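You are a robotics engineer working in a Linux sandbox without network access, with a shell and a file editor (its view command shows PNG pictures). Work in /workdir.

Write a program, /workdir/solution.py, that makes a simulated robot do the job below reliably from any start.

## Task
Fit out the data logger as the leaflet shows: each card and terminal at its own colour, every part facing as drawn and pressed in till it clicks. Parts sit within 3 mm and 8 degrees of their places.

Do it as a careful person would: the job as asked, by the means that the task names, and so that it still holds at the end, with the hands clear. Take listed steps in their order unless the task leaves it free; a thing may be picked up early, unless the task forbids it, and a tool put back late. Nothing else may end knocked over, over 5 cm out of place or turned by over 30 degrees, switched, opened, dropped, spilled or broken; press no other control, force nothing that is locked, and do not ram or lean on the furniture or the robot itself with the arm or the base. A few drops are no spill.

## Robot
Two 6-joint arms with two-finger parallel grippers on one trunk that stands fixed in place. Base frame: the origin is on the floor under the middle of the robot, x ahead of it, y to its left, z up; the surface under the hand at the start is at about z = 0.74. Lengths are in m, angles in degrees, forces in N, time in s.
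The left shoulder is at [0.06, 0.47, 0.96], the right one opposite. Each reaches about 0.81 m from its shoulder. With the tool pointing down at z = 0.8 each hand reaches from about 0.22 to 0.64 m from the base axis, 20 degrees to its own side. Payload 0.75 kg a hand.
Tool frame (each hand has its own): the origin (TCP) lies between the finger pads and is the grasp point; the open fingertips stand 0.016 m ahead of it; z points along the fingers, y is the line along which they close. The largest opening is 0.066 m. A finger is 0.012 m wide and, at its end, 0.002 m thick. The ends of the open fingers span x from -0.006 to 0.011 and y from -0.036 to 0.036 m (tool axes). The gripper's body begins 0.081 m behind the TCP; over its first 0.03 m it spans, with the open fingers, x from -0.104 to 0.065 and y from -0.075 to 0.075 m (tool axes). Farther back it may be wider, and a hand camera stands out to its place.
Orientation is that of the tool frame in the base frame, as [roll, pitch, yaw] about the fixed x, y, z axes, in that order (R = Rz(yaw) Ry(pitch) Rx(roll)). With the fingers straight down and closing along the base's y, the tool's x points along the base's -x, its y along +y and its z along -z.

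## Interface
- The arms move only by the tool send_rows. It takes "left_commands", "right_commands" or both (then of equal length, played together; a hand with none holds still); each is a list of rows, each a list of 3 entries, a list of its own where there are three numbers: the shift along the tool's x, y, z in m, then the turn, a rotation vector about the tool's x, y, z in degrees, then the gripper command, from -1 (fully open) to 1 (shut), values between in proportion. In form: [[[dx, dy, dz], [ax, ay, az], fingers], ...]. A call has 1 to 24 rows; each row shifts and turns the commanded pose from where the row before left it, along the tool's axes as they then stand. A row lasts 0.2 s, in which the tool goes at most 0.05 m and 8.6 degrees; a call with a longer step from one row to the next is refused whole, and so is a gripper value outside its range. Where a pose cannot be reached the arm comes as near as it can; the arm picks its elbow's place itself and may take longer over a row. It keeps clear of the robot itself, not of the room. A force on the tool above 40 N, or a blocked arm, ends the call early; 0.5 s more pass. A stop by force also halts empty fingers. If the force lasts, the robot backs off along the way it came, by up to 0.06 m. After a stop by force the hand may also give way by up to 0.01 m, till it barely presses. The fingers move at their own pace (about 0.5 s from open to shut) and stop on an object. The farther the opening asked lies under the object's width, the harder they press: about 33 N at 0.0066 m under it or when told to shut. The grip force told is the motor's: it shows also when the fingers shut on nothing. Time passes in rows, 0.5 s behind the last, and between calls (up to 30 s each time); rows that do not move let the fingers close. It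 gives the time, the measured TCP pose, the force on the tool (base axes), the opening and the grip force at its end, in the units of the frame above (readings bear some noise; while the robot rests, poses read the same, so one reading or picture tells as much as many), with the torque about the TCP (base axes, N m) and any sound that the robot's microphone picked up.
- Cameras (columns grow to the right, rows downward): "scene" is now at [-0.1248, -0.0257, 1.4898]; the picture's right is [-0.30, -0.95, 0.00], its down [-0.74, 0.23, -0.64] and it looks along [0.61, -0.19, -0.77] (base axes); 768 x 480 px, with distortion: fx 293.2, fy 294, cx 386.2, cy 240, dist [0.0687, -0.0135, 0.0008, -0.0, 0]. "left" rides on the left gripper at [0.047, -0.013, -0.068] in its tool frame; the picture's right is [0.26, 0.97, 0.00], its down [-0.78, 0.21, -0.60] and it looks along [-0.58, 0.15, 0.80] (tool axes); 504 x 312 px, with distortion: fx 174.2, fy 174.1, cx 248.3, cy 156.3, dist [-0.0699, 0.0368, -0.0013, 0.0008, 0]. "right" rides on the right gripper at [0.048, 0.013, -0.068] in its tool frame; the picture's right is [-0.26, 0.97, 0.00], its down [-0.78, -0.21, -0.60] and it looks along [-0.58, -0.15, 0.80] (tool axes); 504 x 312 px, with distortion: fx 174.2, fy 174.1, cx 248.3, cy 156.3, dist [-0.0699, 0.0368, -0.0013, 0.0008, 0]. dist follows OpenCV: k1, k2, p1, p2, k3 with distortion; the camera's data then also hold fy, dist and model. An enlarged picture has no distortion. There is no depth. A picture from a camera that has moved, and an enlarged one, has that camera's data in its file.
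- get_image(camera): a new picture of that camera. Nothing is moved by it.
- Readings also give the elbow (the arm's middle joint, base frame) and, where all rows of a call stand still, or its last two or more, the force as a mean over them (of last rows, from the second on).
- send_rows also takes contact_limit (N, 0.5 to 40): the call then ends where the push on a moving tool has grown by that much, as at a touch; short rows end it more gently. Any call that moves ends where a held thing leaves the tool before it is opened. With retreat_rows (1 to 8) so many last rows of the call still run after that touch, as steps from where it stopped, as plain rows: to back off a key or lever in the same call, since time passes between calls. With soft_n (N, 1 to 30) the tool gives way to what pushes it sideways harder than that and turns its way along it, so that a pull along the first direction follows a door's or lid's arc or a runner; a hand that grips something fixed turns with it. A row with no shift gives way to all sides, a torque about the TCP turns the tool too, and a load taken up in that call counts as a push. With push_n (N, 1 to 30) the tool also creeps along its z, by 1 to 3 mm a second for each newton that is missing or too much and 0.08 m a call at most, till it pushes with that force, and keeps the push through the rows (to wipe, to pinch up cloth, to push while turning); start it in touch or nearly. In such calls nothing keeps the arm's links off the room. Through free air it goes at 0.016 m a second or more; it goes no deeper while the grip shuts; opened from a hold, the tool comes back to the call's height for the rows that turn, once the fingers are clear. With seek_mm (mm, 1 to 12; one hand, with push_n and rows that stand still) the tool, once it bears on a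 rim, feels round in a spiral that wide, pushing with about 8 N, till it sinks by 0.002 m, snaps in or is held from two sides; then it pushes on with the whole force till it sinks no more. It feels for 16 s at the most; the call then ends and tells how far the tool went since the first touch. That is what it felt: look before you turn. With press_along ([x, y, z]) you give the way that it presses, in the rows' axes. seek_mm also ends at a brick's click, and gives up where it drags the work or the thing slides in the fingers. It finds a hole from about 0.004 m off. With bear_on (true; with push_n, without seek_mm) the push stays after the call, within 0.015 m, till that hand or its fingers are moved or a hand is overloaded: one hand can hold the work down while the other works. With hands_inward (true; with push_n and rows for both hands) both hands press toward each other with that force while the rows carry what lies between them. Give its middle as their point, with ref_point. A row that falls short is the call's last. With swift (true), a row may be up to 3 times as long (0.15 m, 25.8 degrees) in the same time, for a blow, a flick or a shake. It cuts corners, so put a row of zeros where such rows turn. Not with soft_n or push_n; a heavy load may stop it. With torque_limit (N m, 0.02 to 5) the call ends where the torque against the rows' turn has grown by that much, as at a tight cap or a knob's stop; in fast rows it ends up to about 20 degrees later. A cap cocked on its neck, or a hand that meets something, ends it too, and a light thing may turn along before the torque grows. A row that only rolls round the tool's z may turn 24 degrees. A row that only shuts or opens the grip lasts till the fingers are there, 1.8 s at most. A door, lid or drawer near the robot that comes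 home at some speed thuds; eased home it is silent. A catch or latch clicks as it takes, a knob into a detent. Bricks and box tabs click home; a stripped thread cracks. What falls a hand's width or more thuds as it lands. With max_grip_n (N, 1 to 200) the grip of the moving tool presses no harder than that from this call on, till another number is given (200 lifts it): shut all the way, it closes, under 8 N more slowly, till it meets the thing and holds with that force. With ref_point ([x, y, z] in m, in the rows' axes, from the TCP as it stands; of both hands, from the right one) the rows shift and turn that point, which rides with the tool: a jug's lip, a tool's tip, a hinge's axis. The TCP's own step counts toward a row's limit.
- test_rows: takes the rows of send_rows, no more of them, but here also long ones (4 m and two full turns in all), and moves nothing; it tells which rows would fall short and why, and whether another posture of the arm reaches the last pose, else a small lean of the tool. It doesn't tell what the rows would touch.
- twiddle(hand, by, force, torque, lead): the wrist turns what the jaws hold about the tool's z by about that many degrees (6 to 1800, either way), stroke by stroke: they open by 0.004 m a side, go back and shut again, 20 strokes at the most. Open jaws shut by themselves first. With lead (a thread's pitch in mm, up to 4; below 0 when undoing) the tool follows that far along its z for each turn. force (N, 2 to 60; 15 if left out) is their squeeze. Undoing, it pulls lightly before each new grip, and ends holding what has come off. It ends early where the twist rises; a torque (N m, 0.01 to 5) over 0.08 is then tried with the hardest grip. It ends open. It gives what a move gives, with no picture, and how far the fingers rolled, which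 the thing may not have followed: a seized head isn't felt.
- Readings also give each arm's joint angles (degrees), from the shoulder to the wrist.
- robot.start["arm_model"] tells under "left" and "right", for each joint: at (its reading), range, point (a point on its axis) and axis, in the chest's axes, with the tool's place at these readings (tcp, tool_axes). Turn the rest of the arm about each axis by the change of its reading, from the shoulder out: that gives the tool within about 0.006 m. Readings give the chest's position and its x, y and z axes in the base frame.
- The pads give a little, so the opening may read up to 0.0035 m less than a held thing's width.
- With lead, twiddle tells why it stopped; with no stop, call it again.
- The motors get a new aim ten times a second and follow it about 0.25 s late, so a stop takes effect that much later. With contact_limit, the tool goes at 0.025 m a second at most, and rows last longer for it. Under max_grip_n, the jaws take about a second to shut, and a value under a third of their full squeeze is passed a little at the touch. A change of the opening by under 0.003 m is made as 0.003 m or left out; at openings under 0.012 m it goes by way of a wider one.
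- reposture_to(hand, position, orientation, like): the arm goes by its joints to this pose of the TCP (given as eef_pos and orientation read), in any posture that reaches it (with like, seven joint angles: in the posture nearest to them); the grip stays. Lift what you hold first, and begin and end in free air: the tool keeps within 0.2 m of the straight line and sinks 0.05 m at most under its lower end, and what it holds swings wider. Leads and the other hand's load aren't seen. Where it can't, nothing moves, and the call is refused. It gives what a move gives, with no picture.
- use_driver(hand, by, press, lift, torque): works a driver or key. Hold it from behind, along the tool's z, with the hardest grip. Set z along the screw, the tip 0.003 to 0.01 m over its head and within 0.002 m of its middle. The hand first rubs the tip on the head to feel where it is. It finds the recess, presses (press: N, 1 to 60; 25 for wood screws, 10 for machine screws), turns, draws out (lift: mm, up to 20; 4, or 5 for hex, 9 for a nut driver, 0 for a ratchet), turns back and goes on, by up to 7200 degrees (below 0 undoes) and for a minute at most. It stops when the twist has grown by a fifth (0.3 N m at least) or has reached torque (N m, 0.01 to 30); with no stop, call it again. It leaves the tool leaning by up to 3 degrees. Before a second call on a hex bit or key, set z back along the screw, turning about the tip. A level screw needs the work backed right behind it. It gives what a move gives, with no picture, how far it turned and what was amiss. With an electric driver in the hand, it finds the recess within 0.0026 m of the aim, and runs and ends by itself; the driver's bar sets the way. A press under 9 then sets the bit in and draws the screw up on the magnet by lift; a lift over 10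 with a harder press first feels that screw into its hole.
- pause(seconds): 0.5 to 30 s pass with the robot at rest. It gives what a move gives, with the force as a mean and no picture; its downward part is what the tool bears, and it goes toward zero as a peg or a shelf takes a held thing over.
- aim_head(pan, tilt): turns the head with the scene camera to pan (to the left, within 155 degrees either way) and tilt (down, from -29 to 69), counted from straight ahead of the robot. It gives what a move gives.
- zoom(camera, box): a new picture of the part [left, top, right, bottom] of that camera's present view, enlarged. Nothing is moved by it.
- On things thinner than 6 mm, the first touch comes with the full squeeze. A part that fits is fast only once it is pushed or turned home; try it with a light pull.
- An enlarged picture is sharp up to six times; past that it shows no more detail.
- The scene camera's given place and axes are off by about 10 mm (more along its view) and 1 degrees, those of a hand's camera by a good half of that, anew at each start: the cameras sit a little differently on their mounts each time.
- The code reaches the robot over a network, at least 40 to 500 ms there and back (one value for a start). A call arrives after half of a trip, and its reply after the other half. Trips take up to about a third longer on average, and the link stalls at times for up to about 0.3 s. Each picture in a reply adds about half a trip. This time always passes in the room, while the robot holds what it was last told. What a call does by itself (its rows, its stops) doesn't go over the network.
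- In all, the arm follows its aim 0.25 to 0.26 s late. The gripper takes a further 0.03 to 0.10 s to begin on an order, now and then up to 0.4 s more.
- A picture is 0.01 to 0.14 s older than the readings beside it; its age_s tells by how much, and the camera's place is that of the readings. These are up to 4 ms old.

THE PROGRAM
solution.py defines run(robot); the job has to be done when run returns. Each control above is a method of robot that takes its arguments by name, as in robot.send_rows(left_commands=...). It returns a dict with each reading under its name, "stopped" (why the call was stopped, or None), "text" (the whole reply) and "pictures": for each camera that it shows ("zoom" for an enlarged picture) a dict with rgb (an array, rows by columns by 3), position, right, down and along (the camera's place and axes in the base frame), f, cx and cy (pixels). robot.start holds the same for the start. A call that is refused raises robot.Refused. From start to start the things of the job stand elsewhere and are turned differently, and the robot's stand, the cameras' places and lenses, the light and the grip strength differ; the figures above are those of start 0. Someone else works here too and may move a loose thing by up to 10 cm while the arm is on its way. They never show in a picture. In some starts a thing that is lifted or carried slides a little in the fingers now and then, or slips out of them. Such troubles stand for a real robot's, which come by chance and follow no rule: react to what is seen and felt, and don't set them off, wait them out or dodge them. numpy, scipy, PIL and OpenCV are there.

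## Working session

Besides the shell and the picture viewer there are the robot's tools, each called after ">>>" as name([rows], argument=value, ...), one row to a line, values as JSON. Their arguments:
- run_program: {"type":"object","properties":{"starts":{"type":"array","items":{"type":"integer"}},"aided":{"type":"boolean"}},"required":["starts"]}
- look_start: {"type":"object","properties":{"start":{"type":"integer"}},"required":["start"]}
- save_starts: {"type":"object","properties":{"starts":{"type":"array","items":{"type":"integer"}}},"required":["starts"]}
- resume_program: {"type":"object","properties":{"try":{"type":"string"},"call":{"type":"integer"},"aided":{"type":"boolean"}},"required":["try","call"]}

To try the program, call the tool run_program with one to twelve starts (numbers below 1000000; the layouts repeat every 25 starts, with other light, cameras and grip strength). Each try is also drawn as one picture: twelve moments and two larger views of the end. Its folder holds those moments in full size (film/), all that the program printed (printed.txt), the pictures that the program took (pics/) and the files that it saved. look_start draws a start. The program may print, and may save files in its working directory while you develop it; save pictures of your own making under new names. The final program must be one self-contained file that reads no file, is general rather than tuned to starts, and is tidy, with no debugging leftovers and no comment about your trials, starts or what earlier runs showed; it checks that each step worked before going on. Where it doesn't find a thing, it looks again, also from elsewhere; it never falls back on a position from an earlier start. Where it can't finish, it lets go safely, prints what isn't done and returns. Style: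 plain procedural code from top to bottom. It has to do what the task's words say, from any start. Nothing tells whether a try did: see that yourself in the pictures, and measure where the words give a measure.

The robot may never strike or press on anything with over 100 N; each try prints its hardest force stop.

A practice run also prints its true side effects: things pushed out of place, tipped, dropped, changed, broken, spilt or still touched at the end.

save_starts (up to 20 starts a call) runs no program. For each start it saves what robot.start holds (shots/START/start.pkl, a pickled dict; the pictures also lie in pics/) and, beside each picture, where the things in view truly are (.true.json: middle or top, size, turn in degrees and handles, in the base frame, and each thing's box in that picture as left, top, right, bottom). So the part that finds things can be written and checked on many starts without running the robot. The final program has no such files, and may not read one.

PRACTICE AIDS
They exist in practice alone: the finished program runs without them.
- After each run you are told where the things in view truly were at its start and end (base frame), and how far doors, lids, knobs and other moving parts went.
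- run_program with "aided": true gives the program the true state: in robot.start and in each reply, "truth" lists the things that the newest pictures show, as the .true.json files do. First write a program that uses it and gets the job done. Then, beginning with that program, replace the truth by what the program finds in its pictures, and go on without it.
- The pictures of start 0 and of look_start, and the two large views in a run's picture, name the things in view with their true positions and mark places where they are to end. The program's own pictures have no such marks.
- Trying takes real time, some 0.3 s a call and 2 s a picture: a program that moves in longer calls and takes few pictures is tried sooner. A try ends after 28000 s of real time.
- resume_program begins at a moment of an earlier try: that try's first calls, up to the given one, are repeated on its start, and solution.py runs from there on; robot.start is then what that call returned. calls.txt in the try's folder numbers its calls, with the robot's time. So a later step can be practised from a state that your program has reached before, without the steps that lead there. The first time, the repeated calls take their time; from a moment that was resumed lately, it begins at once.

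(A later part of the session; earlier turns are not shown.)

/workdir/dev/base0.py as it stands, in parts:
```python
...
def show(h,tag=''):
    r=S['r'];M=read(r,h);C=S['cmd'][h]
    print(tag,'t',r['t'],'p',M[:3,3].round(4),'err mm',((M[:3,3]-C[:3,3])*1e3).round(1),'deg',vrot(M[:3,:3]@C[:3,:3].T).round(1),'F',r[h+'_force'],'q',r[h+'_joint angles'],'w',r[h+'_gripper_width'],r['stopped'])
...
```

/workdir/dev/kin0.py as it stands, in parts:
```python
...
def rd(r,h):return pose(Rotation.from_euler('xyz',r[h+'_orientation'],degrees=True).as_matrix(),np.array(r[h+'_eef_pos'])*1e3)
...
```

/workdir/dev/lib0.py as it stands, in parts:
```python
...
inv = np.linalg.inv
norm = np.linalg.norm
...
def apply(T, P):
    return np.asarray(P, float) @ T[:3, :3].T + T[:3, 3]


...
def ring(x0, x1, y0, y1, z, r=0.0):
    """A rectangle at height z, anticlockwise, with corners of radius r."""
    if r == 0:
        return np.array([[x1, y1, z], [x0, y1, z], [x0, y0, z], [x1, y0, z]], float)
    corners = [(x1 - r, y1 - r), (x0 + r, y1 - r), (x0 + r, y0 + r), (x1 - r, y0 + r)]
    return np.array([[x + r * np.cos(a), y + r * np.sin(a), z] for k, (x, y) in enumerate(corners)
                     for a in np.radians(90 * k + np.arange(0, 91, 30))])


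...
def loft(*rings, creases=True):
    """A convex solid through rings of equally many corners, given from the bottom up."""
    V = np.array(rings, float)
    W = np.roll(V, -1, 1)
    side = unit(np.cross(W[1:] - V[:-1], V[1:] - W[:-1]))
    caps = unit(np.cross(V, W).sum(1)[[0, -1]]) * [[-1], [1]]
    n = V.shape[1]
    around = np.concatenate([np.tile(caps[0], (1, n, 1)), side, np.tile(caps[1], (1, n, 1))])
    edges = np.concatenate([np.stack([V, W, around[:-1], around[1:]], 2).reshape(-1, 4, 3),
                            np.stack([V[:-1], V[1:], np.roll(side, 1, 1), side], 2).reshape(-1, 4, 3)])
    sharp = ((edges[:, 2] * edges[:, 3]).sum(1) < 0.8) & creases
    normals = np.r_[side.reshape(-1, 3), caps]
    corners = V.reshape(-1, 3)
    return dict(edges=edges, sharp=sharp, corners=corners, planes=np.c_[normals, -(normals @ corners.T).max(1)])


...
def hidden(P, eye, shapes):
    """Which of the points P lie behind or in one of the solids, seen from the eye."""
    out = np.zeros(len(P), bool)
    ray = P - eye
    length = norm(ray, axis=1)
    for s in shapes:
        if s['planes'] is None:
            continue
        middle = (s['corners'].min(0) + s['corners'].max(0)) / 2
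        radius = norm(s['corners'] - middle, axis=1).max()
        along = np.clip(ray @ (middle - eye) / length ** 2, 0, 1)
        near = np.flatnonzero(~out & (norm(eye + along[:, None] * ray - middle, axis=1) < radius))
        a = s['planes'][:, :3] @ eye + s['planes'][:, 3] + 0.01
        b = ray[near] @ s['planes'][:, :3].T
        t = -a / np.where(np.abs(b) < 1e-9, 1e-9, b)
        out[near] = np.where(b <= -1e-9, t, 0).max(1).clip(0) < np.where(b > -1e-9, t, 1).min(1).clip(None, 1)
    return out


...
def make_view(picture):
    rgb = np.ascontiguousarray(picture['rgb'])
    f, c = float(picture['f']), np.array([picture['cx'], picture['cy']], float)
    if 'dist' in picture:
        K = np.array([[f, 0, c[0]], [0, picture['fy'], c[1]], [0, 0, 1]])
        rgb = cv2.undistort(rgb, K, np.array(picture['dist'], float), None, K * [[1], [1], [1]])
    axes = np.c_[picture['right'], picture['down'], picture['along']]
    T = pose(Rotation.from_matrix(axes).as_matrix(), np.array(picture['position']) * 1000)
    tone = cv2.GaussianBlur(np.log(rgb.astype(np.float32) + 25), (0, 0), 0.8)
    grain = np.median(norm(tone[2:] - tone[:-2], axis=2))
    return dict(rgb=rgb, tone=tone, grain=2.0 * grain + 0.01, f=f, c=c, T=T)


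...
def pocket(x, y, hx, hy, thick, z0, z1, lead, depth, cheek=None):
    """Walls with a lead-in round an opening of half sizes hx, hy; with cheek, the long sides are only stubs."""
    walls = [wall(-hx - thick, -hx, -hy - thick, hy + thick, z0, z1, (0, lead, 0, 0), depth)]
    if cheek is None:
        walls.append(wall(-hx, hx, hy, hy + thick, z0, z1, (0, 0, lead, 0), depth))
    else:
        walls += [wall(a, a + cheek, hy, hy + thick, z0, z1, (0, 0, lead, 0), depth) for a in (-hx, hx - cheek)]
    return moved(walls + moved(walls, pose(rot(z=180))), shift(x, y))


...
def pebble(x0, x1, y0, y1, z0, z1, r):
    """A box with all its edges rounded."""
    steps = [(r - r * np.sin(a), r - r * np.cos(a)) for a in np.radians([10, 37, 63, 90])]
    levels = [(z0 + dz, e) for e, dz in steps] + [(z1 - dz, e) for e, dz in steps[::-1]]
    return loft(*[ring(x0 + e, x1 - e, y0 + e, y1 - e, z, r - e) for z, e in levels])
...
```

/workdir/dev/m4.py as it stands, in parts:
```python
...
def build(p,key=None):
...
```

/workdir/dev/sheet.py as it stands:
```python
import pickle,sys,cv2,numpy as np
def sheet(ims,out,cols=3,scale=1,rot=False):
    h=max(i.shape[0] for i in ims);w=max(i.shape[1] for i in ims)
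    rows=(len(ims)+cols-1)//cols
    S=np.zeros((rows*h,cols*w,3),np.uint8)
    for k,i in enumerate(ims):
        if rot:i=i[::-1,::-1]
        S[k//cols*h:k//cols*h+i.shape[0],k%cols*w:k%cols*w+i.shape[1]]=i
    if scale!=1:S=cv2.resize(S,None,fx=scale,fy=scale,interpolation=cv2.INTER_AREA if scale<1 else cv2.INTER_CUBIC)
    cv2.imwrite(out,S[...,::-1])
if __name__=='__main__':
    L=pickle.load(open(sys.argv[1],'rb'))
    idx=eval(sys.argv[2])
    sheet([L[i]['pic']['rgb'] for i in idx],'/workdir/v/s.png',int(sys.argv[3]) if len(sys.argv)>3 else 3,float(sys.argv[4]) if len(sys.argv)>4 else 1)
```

```bash
cd /workdir; cat runs/010_start0/printed.txt
```

```text
STOP stopped in row 11 (right hand): the force on the tool changed by as much as was asked; the commanded pose now lies on the row's line, as far along as the tool got
0 25 [ 44.  13. 126. -36.  24.  65.] tip z 744.5 lean 24.5 [0.8, 0.1, -0.3] [-0.05, -0.02, 0.03] 0.0
    (0, 0, -8) [4.7, 1.8, 3.8] [0.16, -0.09, 0.09] [-1.3 -1.3 -0.4] 0.0
    (0, 0, -16) [4.4, 3.2, 10.9] [-0.03, -0.03, -0.08] [-1.3 -1.3 -0.3] 0.0
    (0, 0, -24) [5.1, 3.8, 13.0] [0.01, -0.1, 0.04] [-1.4 -1.6 -0.4] 0.0
    (0, 0, -30) [7.3, 4.4, 19.8] [0.06, -0.13, -0.02] [-1.3 -1.6 -0.3] 0.0
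    (6, 0, -26) [3.7, 2.0, 16.2] [0.17, -0.04, 0.03] [-1.3 -1.5 -0.4] 0.0
    (-6, 0, -26) [10.6, 5.0, 20.1] [0.04, -0.21, 0.01] [-1.3 -1.8 -0.3] 0.0
    (0, 6, -26) [-1.5, -2.7, 24.1] [-0.07, 0.13, -0.08] [-1.1 -1.5 -0.5] 0.0
    (0, -6, -26) [8.3, 6.2, 17.2] [0.3, -0.14, 0.07] [-1.3 -1.7 -0.3] 0.0
    (0, 0, -16) [5.7, 2.4, 8.4] [0.19, -0.11, 0.08] [-1.6 -1.7 -0.3] 0.0
    (0, 0, -8) [0.6, -0.4, 6.2] [0.08, 0.0, 0.09] [-1.7 -1.5 -0.4] 0.0
    (0, 0, -2) [0.9, -0.6, 0.2] [0.1, 0.0, 0.08] [-1.2 -1.3 -0.2] 0.0
STOP stopped in row 9 (right hand): the force on the tool changed by as much as was asked; the commanded pose now lies on the row's line, as far along as the tool got
0 40 [ 49.  14. 134. -92.  24. 125.] tip z 750.3 lean 39.6 [-2.1, -2.2, 3.7] [-0.06, -0.13, 0.0] 0.0
    (0, 0, -8) [-3.2, -1.6, 12.8] [-0.06, 0.08, -0.1] [ 0.3 -0.1 -0.1] 0.0
    (0, 0, -16) [-0.2, -1.5, 16.8] [0.04, 0.06, 0.09] [ 0.3 -0.3  0. ] 0.0
    (0, 0, -24) [-0.4, -1.1, 23.9] [0.02, -0.01, -0.02] [ 0.4 -0.4  0. ] 0.0
    (0, 0, -30) [0.4, 0.2, 30.0] [0.03, 0.15, 0.07] [ 0.5 -0.5  0. ] 0.0
    (6, 0, -26) [-3.4, -1.4, 25.7] [0.0, 0.23, -0.05] [ 0.5 -0.4  0. ] 0.0
    (-6, 0, -26) [10.2, 4.9, 17.3] [0.16, -0.2, 0.05] [ 0.1 -0.9  0.1] 0.0
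    (0, 6, -26) [-1.4, -2.6, 23.3] [-0.01, 0.13, -0.02] [ 0.3 -0.7  0. ] 0.0
    (0, -6, -26) [7.5, 6.3, 16.3] [0.19, -0.04, 0.09] [ 0.  -0.9  0.2] 0.0
    (0, 0, -16) [-4.3, -2.9, 20.6] [-0.02, 0.12, -0.04] [ 0.2 -0.6 -0.1] 0.0
    (0, 0, -8) [-7.9, -6.2, 17.5] [-0.11, 0.25, 0.01] [ 0.1 -0.4 -0.1] 0.0
    (0, 0, -2) [-1.2, -1.3, 3.3] [0.01, 0.15, -0.01] [0.6 0.9 0.3] 0.0
STOP stopped in row 9 (right hand): the force on the tool changed by as much as was asked; the commanded pose now lies on the row's line, as far along as the tool got
0 45 [  51.   15.  137. -106.   29.  139.] tip z 751.5 lean 44.3 [-4.6, -1.6, 5.0] [-0.07, -0.07, -0.01] 0.0
STOP stopped in row 10 (right hand): the force on the tool changed by as much as was asked; the commanded pose now lies on the row's line, as far along as the tool got
0 50 [  52.   17.  139. -115.   35.  150.] tip z 752.3 lean 49.2 [-4.6, -4.0, 5.9] [-0.08, -0.05, -0.03] 0.0
STOP stopped in row 10 (right hand): the force on the tool changed by as much as was asked; the commanded pose now lies on the row's line, as far along as the tool got
0 55 [  54.   19.  140. -121.   42.  158.] tip z 753.0 lean 54.4 [-4.6, -2.7, 4.0] [-0.03, -0.06, 0.01] 0.0
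STOP stopped in row 10 (right hand): the force on the tool changed by as much as was asked; the commanded pose now lies on the row's line, as far along as the tool got
0 60 [  55.   22.  141. -125.   49.  164.] tip z 753.5 lean 59.5 [-1.6, -0.7, 1.6] [0.02, -0.12, 0.0] 0.0
0 66 [  57.   26.  142. -128.   58.  169.] tip z 773.3 lean 65.1 [-0.7, -2.4, 2.8] [-0.04, 0.07, 0.02] 0.0
STOP stopped in row 11 (right hand): the force on the tool changed by as much as was asked; the commanded pose now lies on the row's line, as far along as the tool got
1 25 [  44.   13.  126.  -36.   24. -115.] tip z 741.8 lean 24.6 [0.8, 2.2, -0.7] [0.0, -0.04, -0.03] 0.0
    (0, 0, -8) [4.5, 4.4, 3.6] [0.15, -0.06, 0.07] [-0.5 -0.2  0.2] 0.0
    (0, 0, -16) [4.9, 3.3, 7.6] [-0.05, -0.15, -0.03] [-1.2 -0.9 -0.1] 0.0
    (0, 0, -24) [8.2, 4.8, 14.3] [0.09, -0.26, 0.06] [-1.2 -1.1 -0.1] 0.0
    (0, 0, -30) [2.8, 2.0, 24.4] [0.19, -0.11, -0.01] [-1.  -1.1 -0.1] 0.0
    (6, 0, -26) [3.1, 2.2, 11.7] [0.19, -0.15, 0.08] [-1.3 -1.1 -0.2] 0.0
    (-6, 0, -26) [9.6, 5.5, 20.5] [0.02, -0.22, -0.12] [-1.1 -1.2 -0.1] 0.0
    (0, 6, -26) [5.3, 0.1, 14.8] [0.03, -0.17, 0.05] [-1.4 -1.3 -0.2] 0.0
    (0, -6, -26) [9.4, 5.9, 17.3] [0.23, -0.16, 0.01] [-1.2 -1.1  0.1] 0.0
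    (0, 0, -16) [2.6, 2.1, 10.4] [0.21, -0.02, 0.0] [-1.7 -1.3 -0.1] 0.0
    (0, 0, -8) [1.4, 2.6, 3.7] [-0.03, 0.0, -0.07] [-1.8 -1.2  0. ] 0.0
    (0, 0, -2) [0.5, 0.7, -0.1] [0.05, -0.05, 0.06] [-1.6 -1.6  0. ] 0.0
STOP stopped in row 11 (right hand): the force on the tool changed by as much as was asked; the commanded pose now lies on the row's line, as far along as the tool got
1 40 [ 49.  14. 134. -92.  24. -55.] tip z 746.5 lean 39.8 [-0.6, -1.1, 2.0] [-0.02, -0.04, 0.0] 0.0
    (0, 0, -8) [-0.4, 0.3, 7.5] [-0.03, -0.03, -0.06] [ 0.5  0.8 -0.1] 0.0
    (0, 0, -16) [2.8, 1.2, 14.7] [0.05, 0.05, 0.03] [ 0.6  0.7 -0.1] 0.0
    (0, 0, -24) [-1.3, -1.6, 25.0] [0.03, -0.02, 0.01] [ 0.8  0.6 -0.1] 0.0
    (0, 0, -30) [4.9, 2.3, 23.7] [0.1, -0.1, 0.15] [0.7 0.5 0. ] 0.0
    (6, 0, -26) [0.2, 0.5, 21.1] [0.03, -0.26, 0.01] [ 0.7  0.6 -0.2] 0.0
    (-6, 0, -26) [3.5, 2.1, 27.8] [0.06, -0.33, -0.08] [ 0.8  0.4 -0.1] 0.0
    (0, 6, -26) [-2.4, -3.8, 26.5] [-0.04, -0.2, -0.02] [ 0.8  0.5 -0.2] 0.0
    (0, -6, -26) [4.5, 4.2, 24.7] [0.11, -0.05, 0.05] [ 0.8  0.4 -0.1] 0.0
    (0, 0, -16) [-1.0, -1.2, 17.2] [0.03, 0.01, 0.12] [ 0.7  0.7 -0.1] 0.0
    (0, 0, -8) [-1.9, -0.1, 11.0] [0.0, -0.01, 0.03] [ 0.6  0.8 -0.2] 0.0
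    (0, 0, -2) [-0.3, -0.2, 4.8] [-0.02, -0.15, -0.07] [ 0.7  0.9 -0.2] 0.0
STOP stopped in row 11 (right hand): the force on the tool changed by as much as was asked; the commanded pose now lies on the row's line, as far along as the tool got
1 45 [  51.   15.  137. -106.   29.  -41.] tip z 746.9 lean 44.3 [-3.3, -4.1, 5.3] [-0.05, -0.15, -0.03] 0.0
STOP stopped in row 11 (right hand): the force on the tool changed by as much as was asked; the commanded pose now lies on the row's line, as far along as the tool got
1 50 [  52.   17.  139. -115.   35.  -30.] tip z 748.2 lean 50.0 [0.3, -1.0, 1.8] [-0.04, 0.11, 0.04] 0.0
STOP stopped in row 9 (right hand): the force on the tool changed by as much as was asked; the commanded pose now lies on the row's line, as far along as the tool got
1 55 [  54.   19.  140. -121.   42.  -22.] tip z 759.0 lean 54.3 [-1.8, -2.0, 6.7] [-0.07, 0.89, 0.24] 0.0
STOP stopped in row 6 (right hand): the force on the tool changed by as much as was asked; the commanded pose now lies on the row's line, as far along as the tool got
1 60 [  55.   22.  141. -125.   49.  -16.] tip z 773.5 lean 59.5 [-2.2, -0.8, 4.9] [-0.11, 0.92, 0.21] 0.0
STOP stopped in row 3 (right hand): the force on the tool changed by as much as was asked; the commanded pose now lies on the row's line, as far along as the tool got
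1 66 [  57.   26.  142. -128.   58.  -11.] tip z 789.1 lean 65.5 [-1.6, -3.0, 5.6] [-0.1, 0.9, 0.21] 0.0
```

```bash
cd /workdir/dev; cat > c3.py <<'EOF'
from lib0 import *
import pickle
from kin0 import rd
from sheet import sheet
L=pickle.load(open('../runs/007_start0/log.pkl','rb'))
ims=[]
for i in (7,10,13):
    l=L[i];v=make_view(l['pic']);T=rd(l['r'],'right');im=cv2.resize((255*(v['rgb']/255.)**.6).astype(np.uint8),None,fx=2,fy=2,interpolation=cv2.INTER_CUBIC)
    ims.append(im)
    print(apply(inv(T),v['T'][:3,3]).round(),v['f'])
L=pickle.load(open('../runs/006_start0/log.pkl','rb'))
ims.append(cv2.resize((255*(L[24]['pic']['rgb']/255.)**.6).astype(np.uint8),(1008,626)))
sheet(ims,'../v/s.png',2,.8)
EOF
python3 c3.py
```

```text
[ 15. 257. -62.] 327.2
[-171.  191.  -62.] 327.2
[-256.   15.  -63.] 327.2
```

View /workdir/v/s.png

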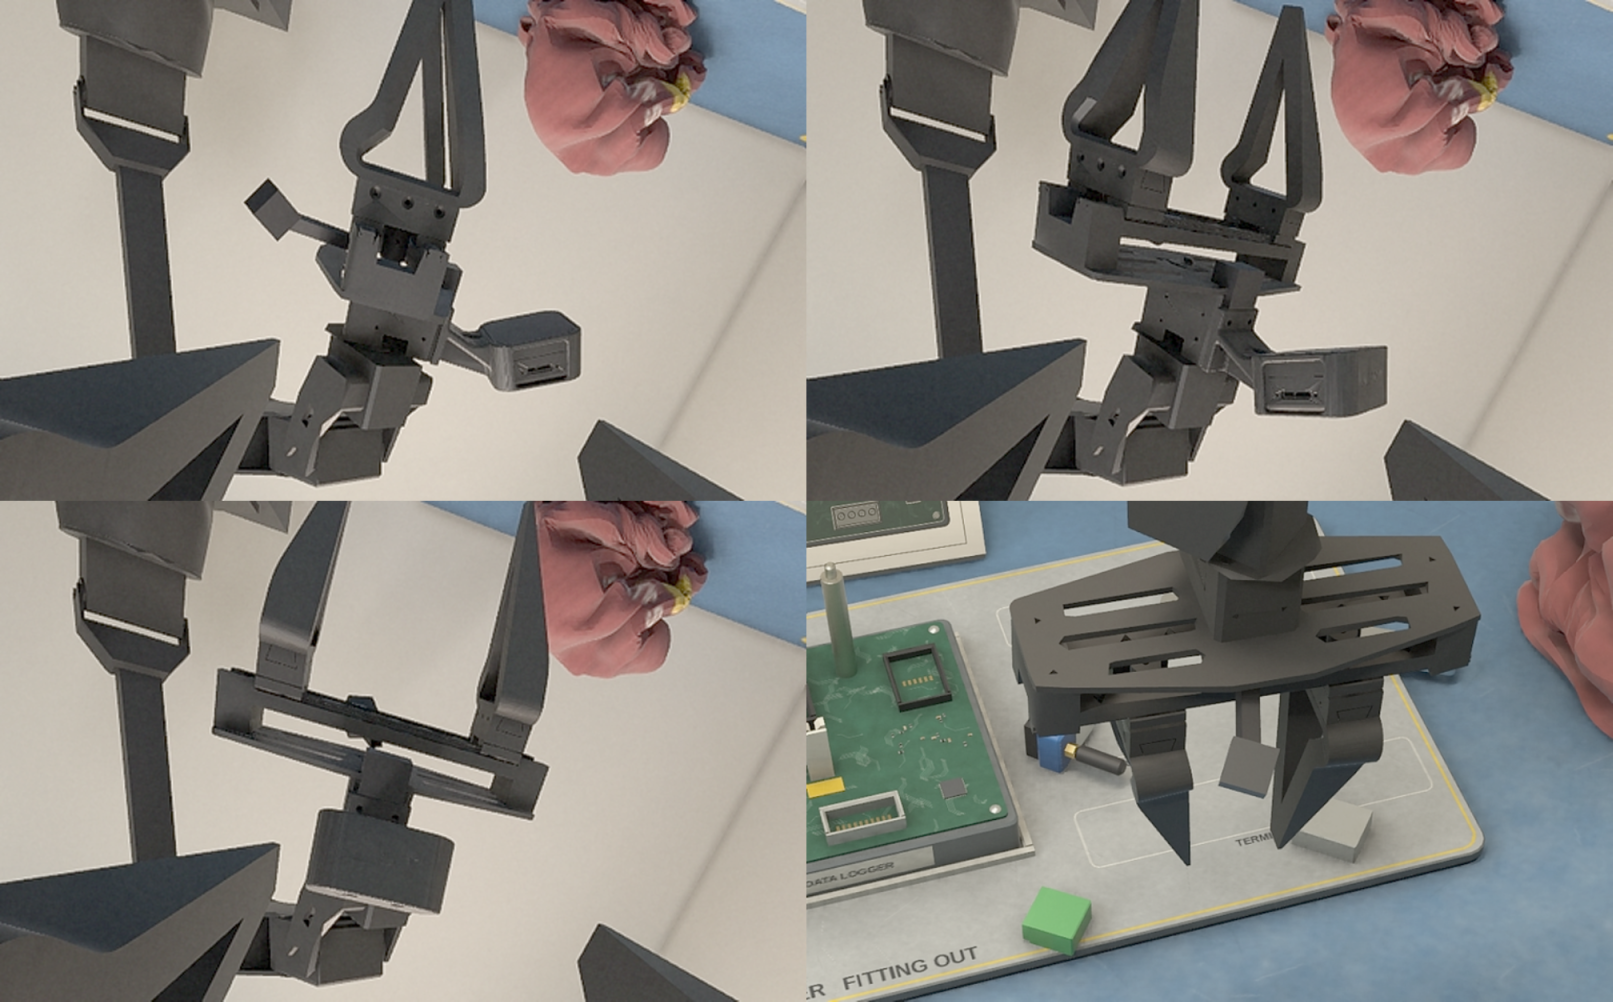

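```bash
mkdir -p /workdir/src; cd /workdir/src
cat > a_shapes.py <<'EOF'
"""Fits out the data logger: four cards, the retainer, the radio and three terminals.

Every thing is known by its shape and is found by laying that shape's edges on the cameras' pictures. A planner
chooses the hand and the grip, and sets a part down on the way where no single grip serves. Lengths are in mm,
angles in degrees, poses are 4 x 4 matrices in the base frame.
"""
import cv2
import numpy as np
from numpy.linalg import inv, norm
from scipy.spatial.transform import Rotation

RANDOM = np.random.default_rng(0)


# ---------------------------------------------------------------- poses

def pose(R=np.eye(3), p=(0, 0, 0)):
    T = np.tile(np.eye(4), np.shape(R)[:-2] + (1, 1))
    T[..., :3, :3] = R
    T[..., :3, 3] = p
    return T


def shift(x=0.0, y=0.0, z=0.0):
    return pose(p=(x, y, z))


def spin(axis, angle):
    """A turn, or many, about one coordinate axis."""
    a = np.radians(angle)
    i, j = (axis + 1) % 3, (axis + 2) % 3
    T = np.tile(np.eye(4), np.shape(a) + (1, 1))
    T[..., i, i] = T[..., j, j] = np.cos(a)
    T[..., j, i], T[..., i, j] = np.sin(a), -np.sin(a)
    return T


def turn_of(T):
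    return Rotation.from_matrix(T[..., :3, :3]).as_rotvec(degrees=True)


def nudged(T, x, pivot):
    """T shifted by x[:3] and turned by x[3:] about the pivot, for one x or many."""
    R = Rotation.from_rotvec(x[..., 3:], degrees=True).as_matrix()
    return pose(R, pivot + x[..., :3] - R @ pivot) @ T


def apply(T, P):
    P = np.asarray(P, float)
    moved_points = P @ np.swapaxes(T[..., :3, :3], -1, -2)
    return moved_points + (T[..., None, :3, 3] if T.ndim > 2 and P.ndim > 1 else T[..., :3, 3])


def unit(v):
    return v / np.maximum(norm(v, axis=-1, keepdims=True), 1e-12)


def doubt(sizes, axes=np.eye(4)):
    """The covariance of a shift and a turn that are uncertain by these sizes along the given axes."""
    R = np.kron(np.eye(2), axes[:3, :3])
    return R @ np.diag(np.square(sizes)) @ R.T


# ---------------------------------------------------------------- shapes

def ring(x0, x1, y0, y1, z, r=0.0):
    """A rectangle at height z, anticlockwise, with corners of radius r."""
    if r == 0:
        return np.array([[x1, y1, z], [x0, y1, z], [x0, y0, z], [x1, y0, z]], float)
    corners = [(x1 - r, y1 - r), (x0 + r, y1 - r), (x0 + r, y0 + r), (x1 - r, y0 + r)]
    return np.array([[x + r * np.cos(a), y + r * np.sin(a), z] for k, (x, y) in enumerate(corners)
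                     for a in np.radians(90 * k + np.arange(0, 91, 30))])


def circle(x, y, z, r):
    a = np.radians(np.arange(0, 360, 22.5))
    return np.c_[x + r * np.cos(a), y + r * np.sin(a), np.full(len(a), z)]


def loft(*rings):
    """A convex solid through rings of equally many corners, given from the bottom up."""
    V = np.array(rings, float)
    W = np.roll(V, -1, 1)
    side = unit(np.cross(W[1:] - V[:-1], V[1:] - W[:-1]))
    caps = unit(np.cross(V, W).sum(1)[[0, -1]]) * [[-1], [1]]
    n = V.shape[1]
    around = np.concatenate([np.tile(caps[0], (1, n, 1)), side, np.tile(caps[1], (1, n, 1))])
    edges = np.concatenate([np.stack([V, W, around[:-1], around[1:]], 2).reshape(-1, 4, 3),
                            np.stack([V[:-1], V[1:], np.roll(side, 1, 1), side], 2).reshape(-1, 4, 3)])
    normals = np.r_[side.reshape(-1, 3), caps]
    corners = V.reshape(-1, 3)
    return dict(edges=edges, sharp=(edges[:, 2] * edges[:, 3]).sum(1) < 0.8, corners=corners,
                planes=np.c_[normals, -(normals @ corners.T).max(1)])


def box(x0, x1, y0, y1, z0, z1, r=0.0):
    return loft(ring(x0, x1, y0, y1, z0, r), ring(x0, x1, y0, y1, z1, r))


def rod(x, y, r, z0, z1):
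    return loft(circle(x, y, z0, r), circle(x, y, z1, r))


def pebble(x0, x1, y0, y1, z0, z1, r):
    """A box with all its edges rounded."""
    steps = [(r - r * np.sin(a), r - r * np.cos(a)) for a in np.radians([10, 37, 63, 90])]
    levels = [(z0 + dz, e) for e, dz in steps] + [(z1 - dz, e) for e, dz in steps[::-1]]
    return loft(*[ring(x0 + e, x1 - e, y0 + e, y1 - e, z, r - e) for z, e in levels])


def line(points, normal=(0, 0, 1)):
    """A line through the points that is seen from the side of the normal and hides nothing."""
    V = np.array(points, float)
    n = np.tile(normal, (len(V) - 1, 1))
    return dict(edges=np.stack([V[:-1], V[1:], n, n], 1), sharp=np.ones(len(n), bool), corners=V, planes=None)


def mark(outline):
    return line(np.r_[outline, outline[:1]])


def moved(shapes, T):
    out = []
    for s in shapes:
        edges = s['edges'] @ T[:3, :3].T
        edges[:, :2] += T[:3, 3]
        planes = None if s['planes'] is None else s['planes'] @ inv(T)
        out.append(dict(s, edges=edges, corners=apply(T, s['corners']), planes=planes))
    return out


def wall(x0, x1, y0, y1, z0, z1, cut_x, cut_y):
    """A box whose top is bevelled at x1 and at y0."""
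    return loft(ring(x0, x1, y0, y1, z0), ring(x0, x1, y0, y1, z1 - cut_x - cut_y),
                ring(x0, x1 - cut_x, y0 + cut_y, y1, z1))


def pocket(x, y, hx, hy, thick, z0, z1, lead, cheek=None):
    """Walls with a lead-in round an opening of half sizes hx, hy; with cheek, the long sides are only stubs."""
    spans = [(-hx, hx)] if cheek is None else [(-hx, cheek - hx), (hx - cheek, hx)]
    walls = [wall(-hx - thick, -hx, -hy - thick, hy + thick, z0, z1, lead, 0)]
    walls += [wall(a, b, hy, hy + thick, z0, z1, 0, lead) for a, b in spans]
    return moved(walls + moved(walls, spin(2, 180)), shift(x, y))


EOF
cat > c_vision.py <<'EOF'
# ---------------------------------------------------------------- laying shapes on pictures

def camera_pose(picture):
    axes = np.c_[picture['right'], picture['down'], picture['along']]
    return pose(Rotation.from_matrix(axes).as_matrix(), np.array(picture['position']) * 1000)


def make_view(picture, T, cover=()):
    """An enlarged picture, taken from T with the shapes of cover in the way, made ready for finding edges."""
    rgb = np.ascontiguousarray(picture['rgb'])
    tone = cv2.GaussianBlur(np.log(rgb.astype(np.float32) + 25), (0, 0), 0.8)
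    grain = 2.0 * np.median(norm(tone[2:] - tone[:-2], axis=2)) + 0.01
    dx, dy = cv2.Sobel(tone, cv2.CV_32F, 1, 0) / 4, cv2.Sobel(tone, cv2.CV_32F, 0, 1) / 4
    xx, xy, yy = (dx * dx).sum(2), (dx * dy).sum(2), (dy * dy).sum(2)
    flow = np.dstack([xx - yy, 2 * xy]) / (xx + yy + (2 * grain) ** 2)[..., None]
    return dict(rgb=rgb, tone=tone, grain=grain, flow=flow.astype(np.float32), T=T, cover=list(cover),
                f=float(picture['f']), c=np.array([picture['cx'], picture['cy']], float))


def project(view, P):
    Q = apply(inv(view['T']), P)
    return Q[..., :2] / np.maximum(Q[..., 2:], 1e-3) * view['f'] + view['c']


def inside(view, uv, margin=4):
    height, width = view['rgb'].shape[:2]
    return (uv > margin).all(-1) & (uv < [width - 1 - margin, height - 1 - margin]).all(-1)


def sample(image, uv):
    flat = uv.astype(np.float32).reshape(-1, uv.shape[-2], 2)
    out = cv2.remap(image, flat, None, cv2.INTER_LINEAR, borderMode=cv2.BORDER_REPLICATE)
    return out.reshape(uv.shape[:-1] + image.shape[2:])


def hidden(P, eye, shapes):
    """Which of the points P lie behind or in one of the solids, seen from the eye."""
    out = np.zeros(len(P), bool)
    ray = P - eye
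    length = norm(ray, axis=1)
    for s in shapes:
        if s['planes'] is None:
            continue
        low, high = s['corners'].min(0), s['corners'].max(0)
        middle = (low + high) / 2 - eye
        along = np.clip(ray @ middle / length ** 2, 0, 1)
        near = np.flatnonzero(~out & (norm(along[:, None] * ray - middle, axis=1) < norm(high - low) / 2))
        if len(near):
            a = s['planes'][:, :3] @ eye + s['planes'][:, 3] + 0.01
            b = ray[near] @ s['planes'][:, :3].T
            t = -a / np.where(np.abs(b) < 1e-9, 1e-9, b)
            out[near] = np.where(b <= -1e-9, t, 0).max(1).clip(0) < np.where(b > -1e-9, t, 1).min(1).clip(None, 1)
    return out


def edge_points(shapes, T, view, gap=5.0):
    """Points about gap pixels apart on the edges that the view shows of the shapes at T; their pixels and normals."""
    edges = np.concatenate([s['edges'] for s in shapes])
    sharp = np.concatenate([s['sharp'] for s in shapes])
    eye = apply(inv(T), view['T'][:3, 3])
    facing = (unit(eye - edges[:, 0])[:, None] * edges[:, 2:]).sum(2)
    index = np.flatnonzero(np.where(sharp, facing.max(1) > 0.03, facing[:, 0] * facing[:, 1] < 0))
    a, b = edges[index, 0], edges[index, 1]
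    steps = norm(np.cross(b - a, unit(a + b - 2 * eye)), axis=1) * view['f'] / norm((a + b) / 2 - eye, axis=1) / gap
    marks = np.arange(0.5, steps.sum())
    k = np.searchsorted(np.cumsum(steps), marks)
    part = (np.cumsum(steps)[k] - marks) / steps[k]
    P, way = a[k] + (b - a)[k] * part[:, None], unit(b - a)[k]
    uv = project(view, apply(T, P))
    keep = np.flatnonzero(inside(view, uv))
    lifted = P[keep] + 0.3 * unit(eye - P[keep])
    keep = keep[~hidden(lifted, eye, shapes) & ~hidden(apply(T, lifted), view['T'][:3, 3], view['cover'])]
    tangent = unit(project(view, apply(T, P[keep] + 0.1 * way[keep])) - uv[keep])
    view['last'] = index[k][keep], part[keep]  #D
    return P[keep], uv[keep], tangent[:, ::-1] * [1, -1]


def find_edges(view, uv, normal, reach):
    """For each point the offsets along its normal of the steps in colour near it, and how clear they are."""
    offsets = np.arange(-reach - 2, reach + 2.1, 1.0)
    across = uv[:, None] + offsets[:, None] * normal[:, None]
    along = normal[:, None, ::-1] * [1, -1]
    profile = sum(sample(view['tone'], across + k * along) for k in (-2, -1, 0, 1, 2)) / 5
    slope = norm(profile[:, 2:] - profile[:, :-2], axis=2)
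    a, b, c = slope[:, :-2], slope[:, 1:-1], slope[:, 2:]
    peak = (b >= a) & (b > c)
    place = offsets[2:-2] + np.where(peak, 0.5 * (c - a) / np.maximum(2 * b - a - c, 1e-6), 0)
    clear = peak * b ** 3 / (b ** 3 + view['grain'] ** 3)
    return place, clear * (0.5 + 0.5 * b / (b + 4 * view['grain']))


def fit(shapes, T, views, spread, pivot, x, reaches=(6, 3)):
    """Refines the nudge x of T till the shapes' edges lie on those of the views.

    Gives the nudge, the share of the edges that were found, and the information matrix."""
    prior = inv(spread)
    score, H = 0.0, prior
    for reach in reaches:
        sets = [(view, *edge_points(shapes, nudged(T, x, pivot), view)) for view in views]
        sets = [(view, P, uv, normal, *find_edges(view, uv, normal, reach)) for view, P, uv, normal in sets
                if len(P) > 8]
        if not sets:
            return x, 0.0, prior
        for blur in np.geomspace(reach / 2, max(0.8, reach / 6), 6):
            H, g, hits = prior.copy(), -prior @ x, []
            for view, P, first, normal, place, clear in sets:
                X = apply(nudged(T, x, pivot), P)
                uv = project(view, X)
                gaps = place - ((uv - first) * normal).sum(1)[:, None]
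                pulls = clear * np.exp(-0.5 * (gaps / blur) ** 2)
                total = pulls.sum(1)
                gap, weight = (pulls * gaps).sum(1) / (total + 1e-9), total / (total + 0.15) / (3 * blur ** 2)
                depth = (X - view['T'][:3, 3]) @ view['T'][:3, 2]
                d = np.c_[normal * view['f'], -((uv - view['c']) * normal).sum(1)] @ view['T'][:3, :3].T
                J = np.c_[d, np.radians(np.cross(X - pivot - x[:3], d))] / depth[:, None]
                H += J.T @ (J * weight[:, None])
                g += J.T @ (gap * weight)
                hits.append(pulls.max(1))
            x = x + np.linalg.solve(H, g)
            score = np.concatenate(hits).mean()
    return x, score, H


def doubled(normal):
    """Directions in the form of a view's flow, in which opposite ones are the same."""
    return np.c_[normal[:, 0] ** 2 - normal[:, 1] ** 2, 2 * normal[:, 0] * normal[:, 1]].astype(np.float32)


def locate(shapes, T, views, spread, pivot, count=4000):
    """Searches the poses near T, within the covariance spread about the pivot, for the one that the views show."""
    sets = []
    for view in views:
        P, uv, normal = edge_points(shapes, T, view, 3.0)
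        chosen = RANDOM.permutation(len(P))[:160]
        if len(P) > 8:
            sets.append((view, P[chosen], doubled(normal[chosen])))
    if not sets:
        return dict(T=T, x=np.zeros(6), score=0.0, H=inv(spread))
    root = np.linalg.cholesky(spread)
    view, P, _ = sets[0]
    trial = project(view, apply(nudged(T, RANDOM.normal(size=(50, 6)) @ root.T, pivot), P))
    scatter = np.median(norm(trial - np.median(trial, 0), axis=2))
    best = np.zeros((1, 6))
    for size, keep in ((1.3, 60), (0.4, 30), (0.15, count)):
        Z = best[RANDOM.integers(len(best), size=count)] + size * RANDOM.normal(size=(count, 6))
        poses, blur = nudged(T, Z @ root.T, pivot), float(np.clip(size * scatter / 6, 1.2, 8))
        merit = sum((sample(cv2.GaussianBlur(view['flow'], (0, 0), blur), project(view, apply(poses, P))) * way)
                    .sum(2).mean(1) for view, P, way in sets)
        best = Z[np.argsort(-merit * np.exp(-0.004 * (Z ** 2).sum(1)))[:keep]]
    pixels = project(sets[0][0], apply(nudged(T, best[:400] @ root.T, pivot), sets[0][1]))
    fresh, results = np.ones(len(pixels), bool), [fit(shapes, T, views, spread, pivot, np.zeros(6))]
    while fresh.any() and len(results) < 4:
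        k = fresh.argmax()
        fresh &= norm(pixels - pixels[k], axis=2).mean(1) > 3
        results.append(fit(shapes, T, views, spread, pivot, root @ best[k]))
    x, score, H = max(results, key=lambda r: r[1] - 0.001 * r[0] @ inv(spread) @ r[0])
    return dict(T=nudged(T, x, pivot), x=x, score=score, H=H)


EOF
```

```text
(no output)
```

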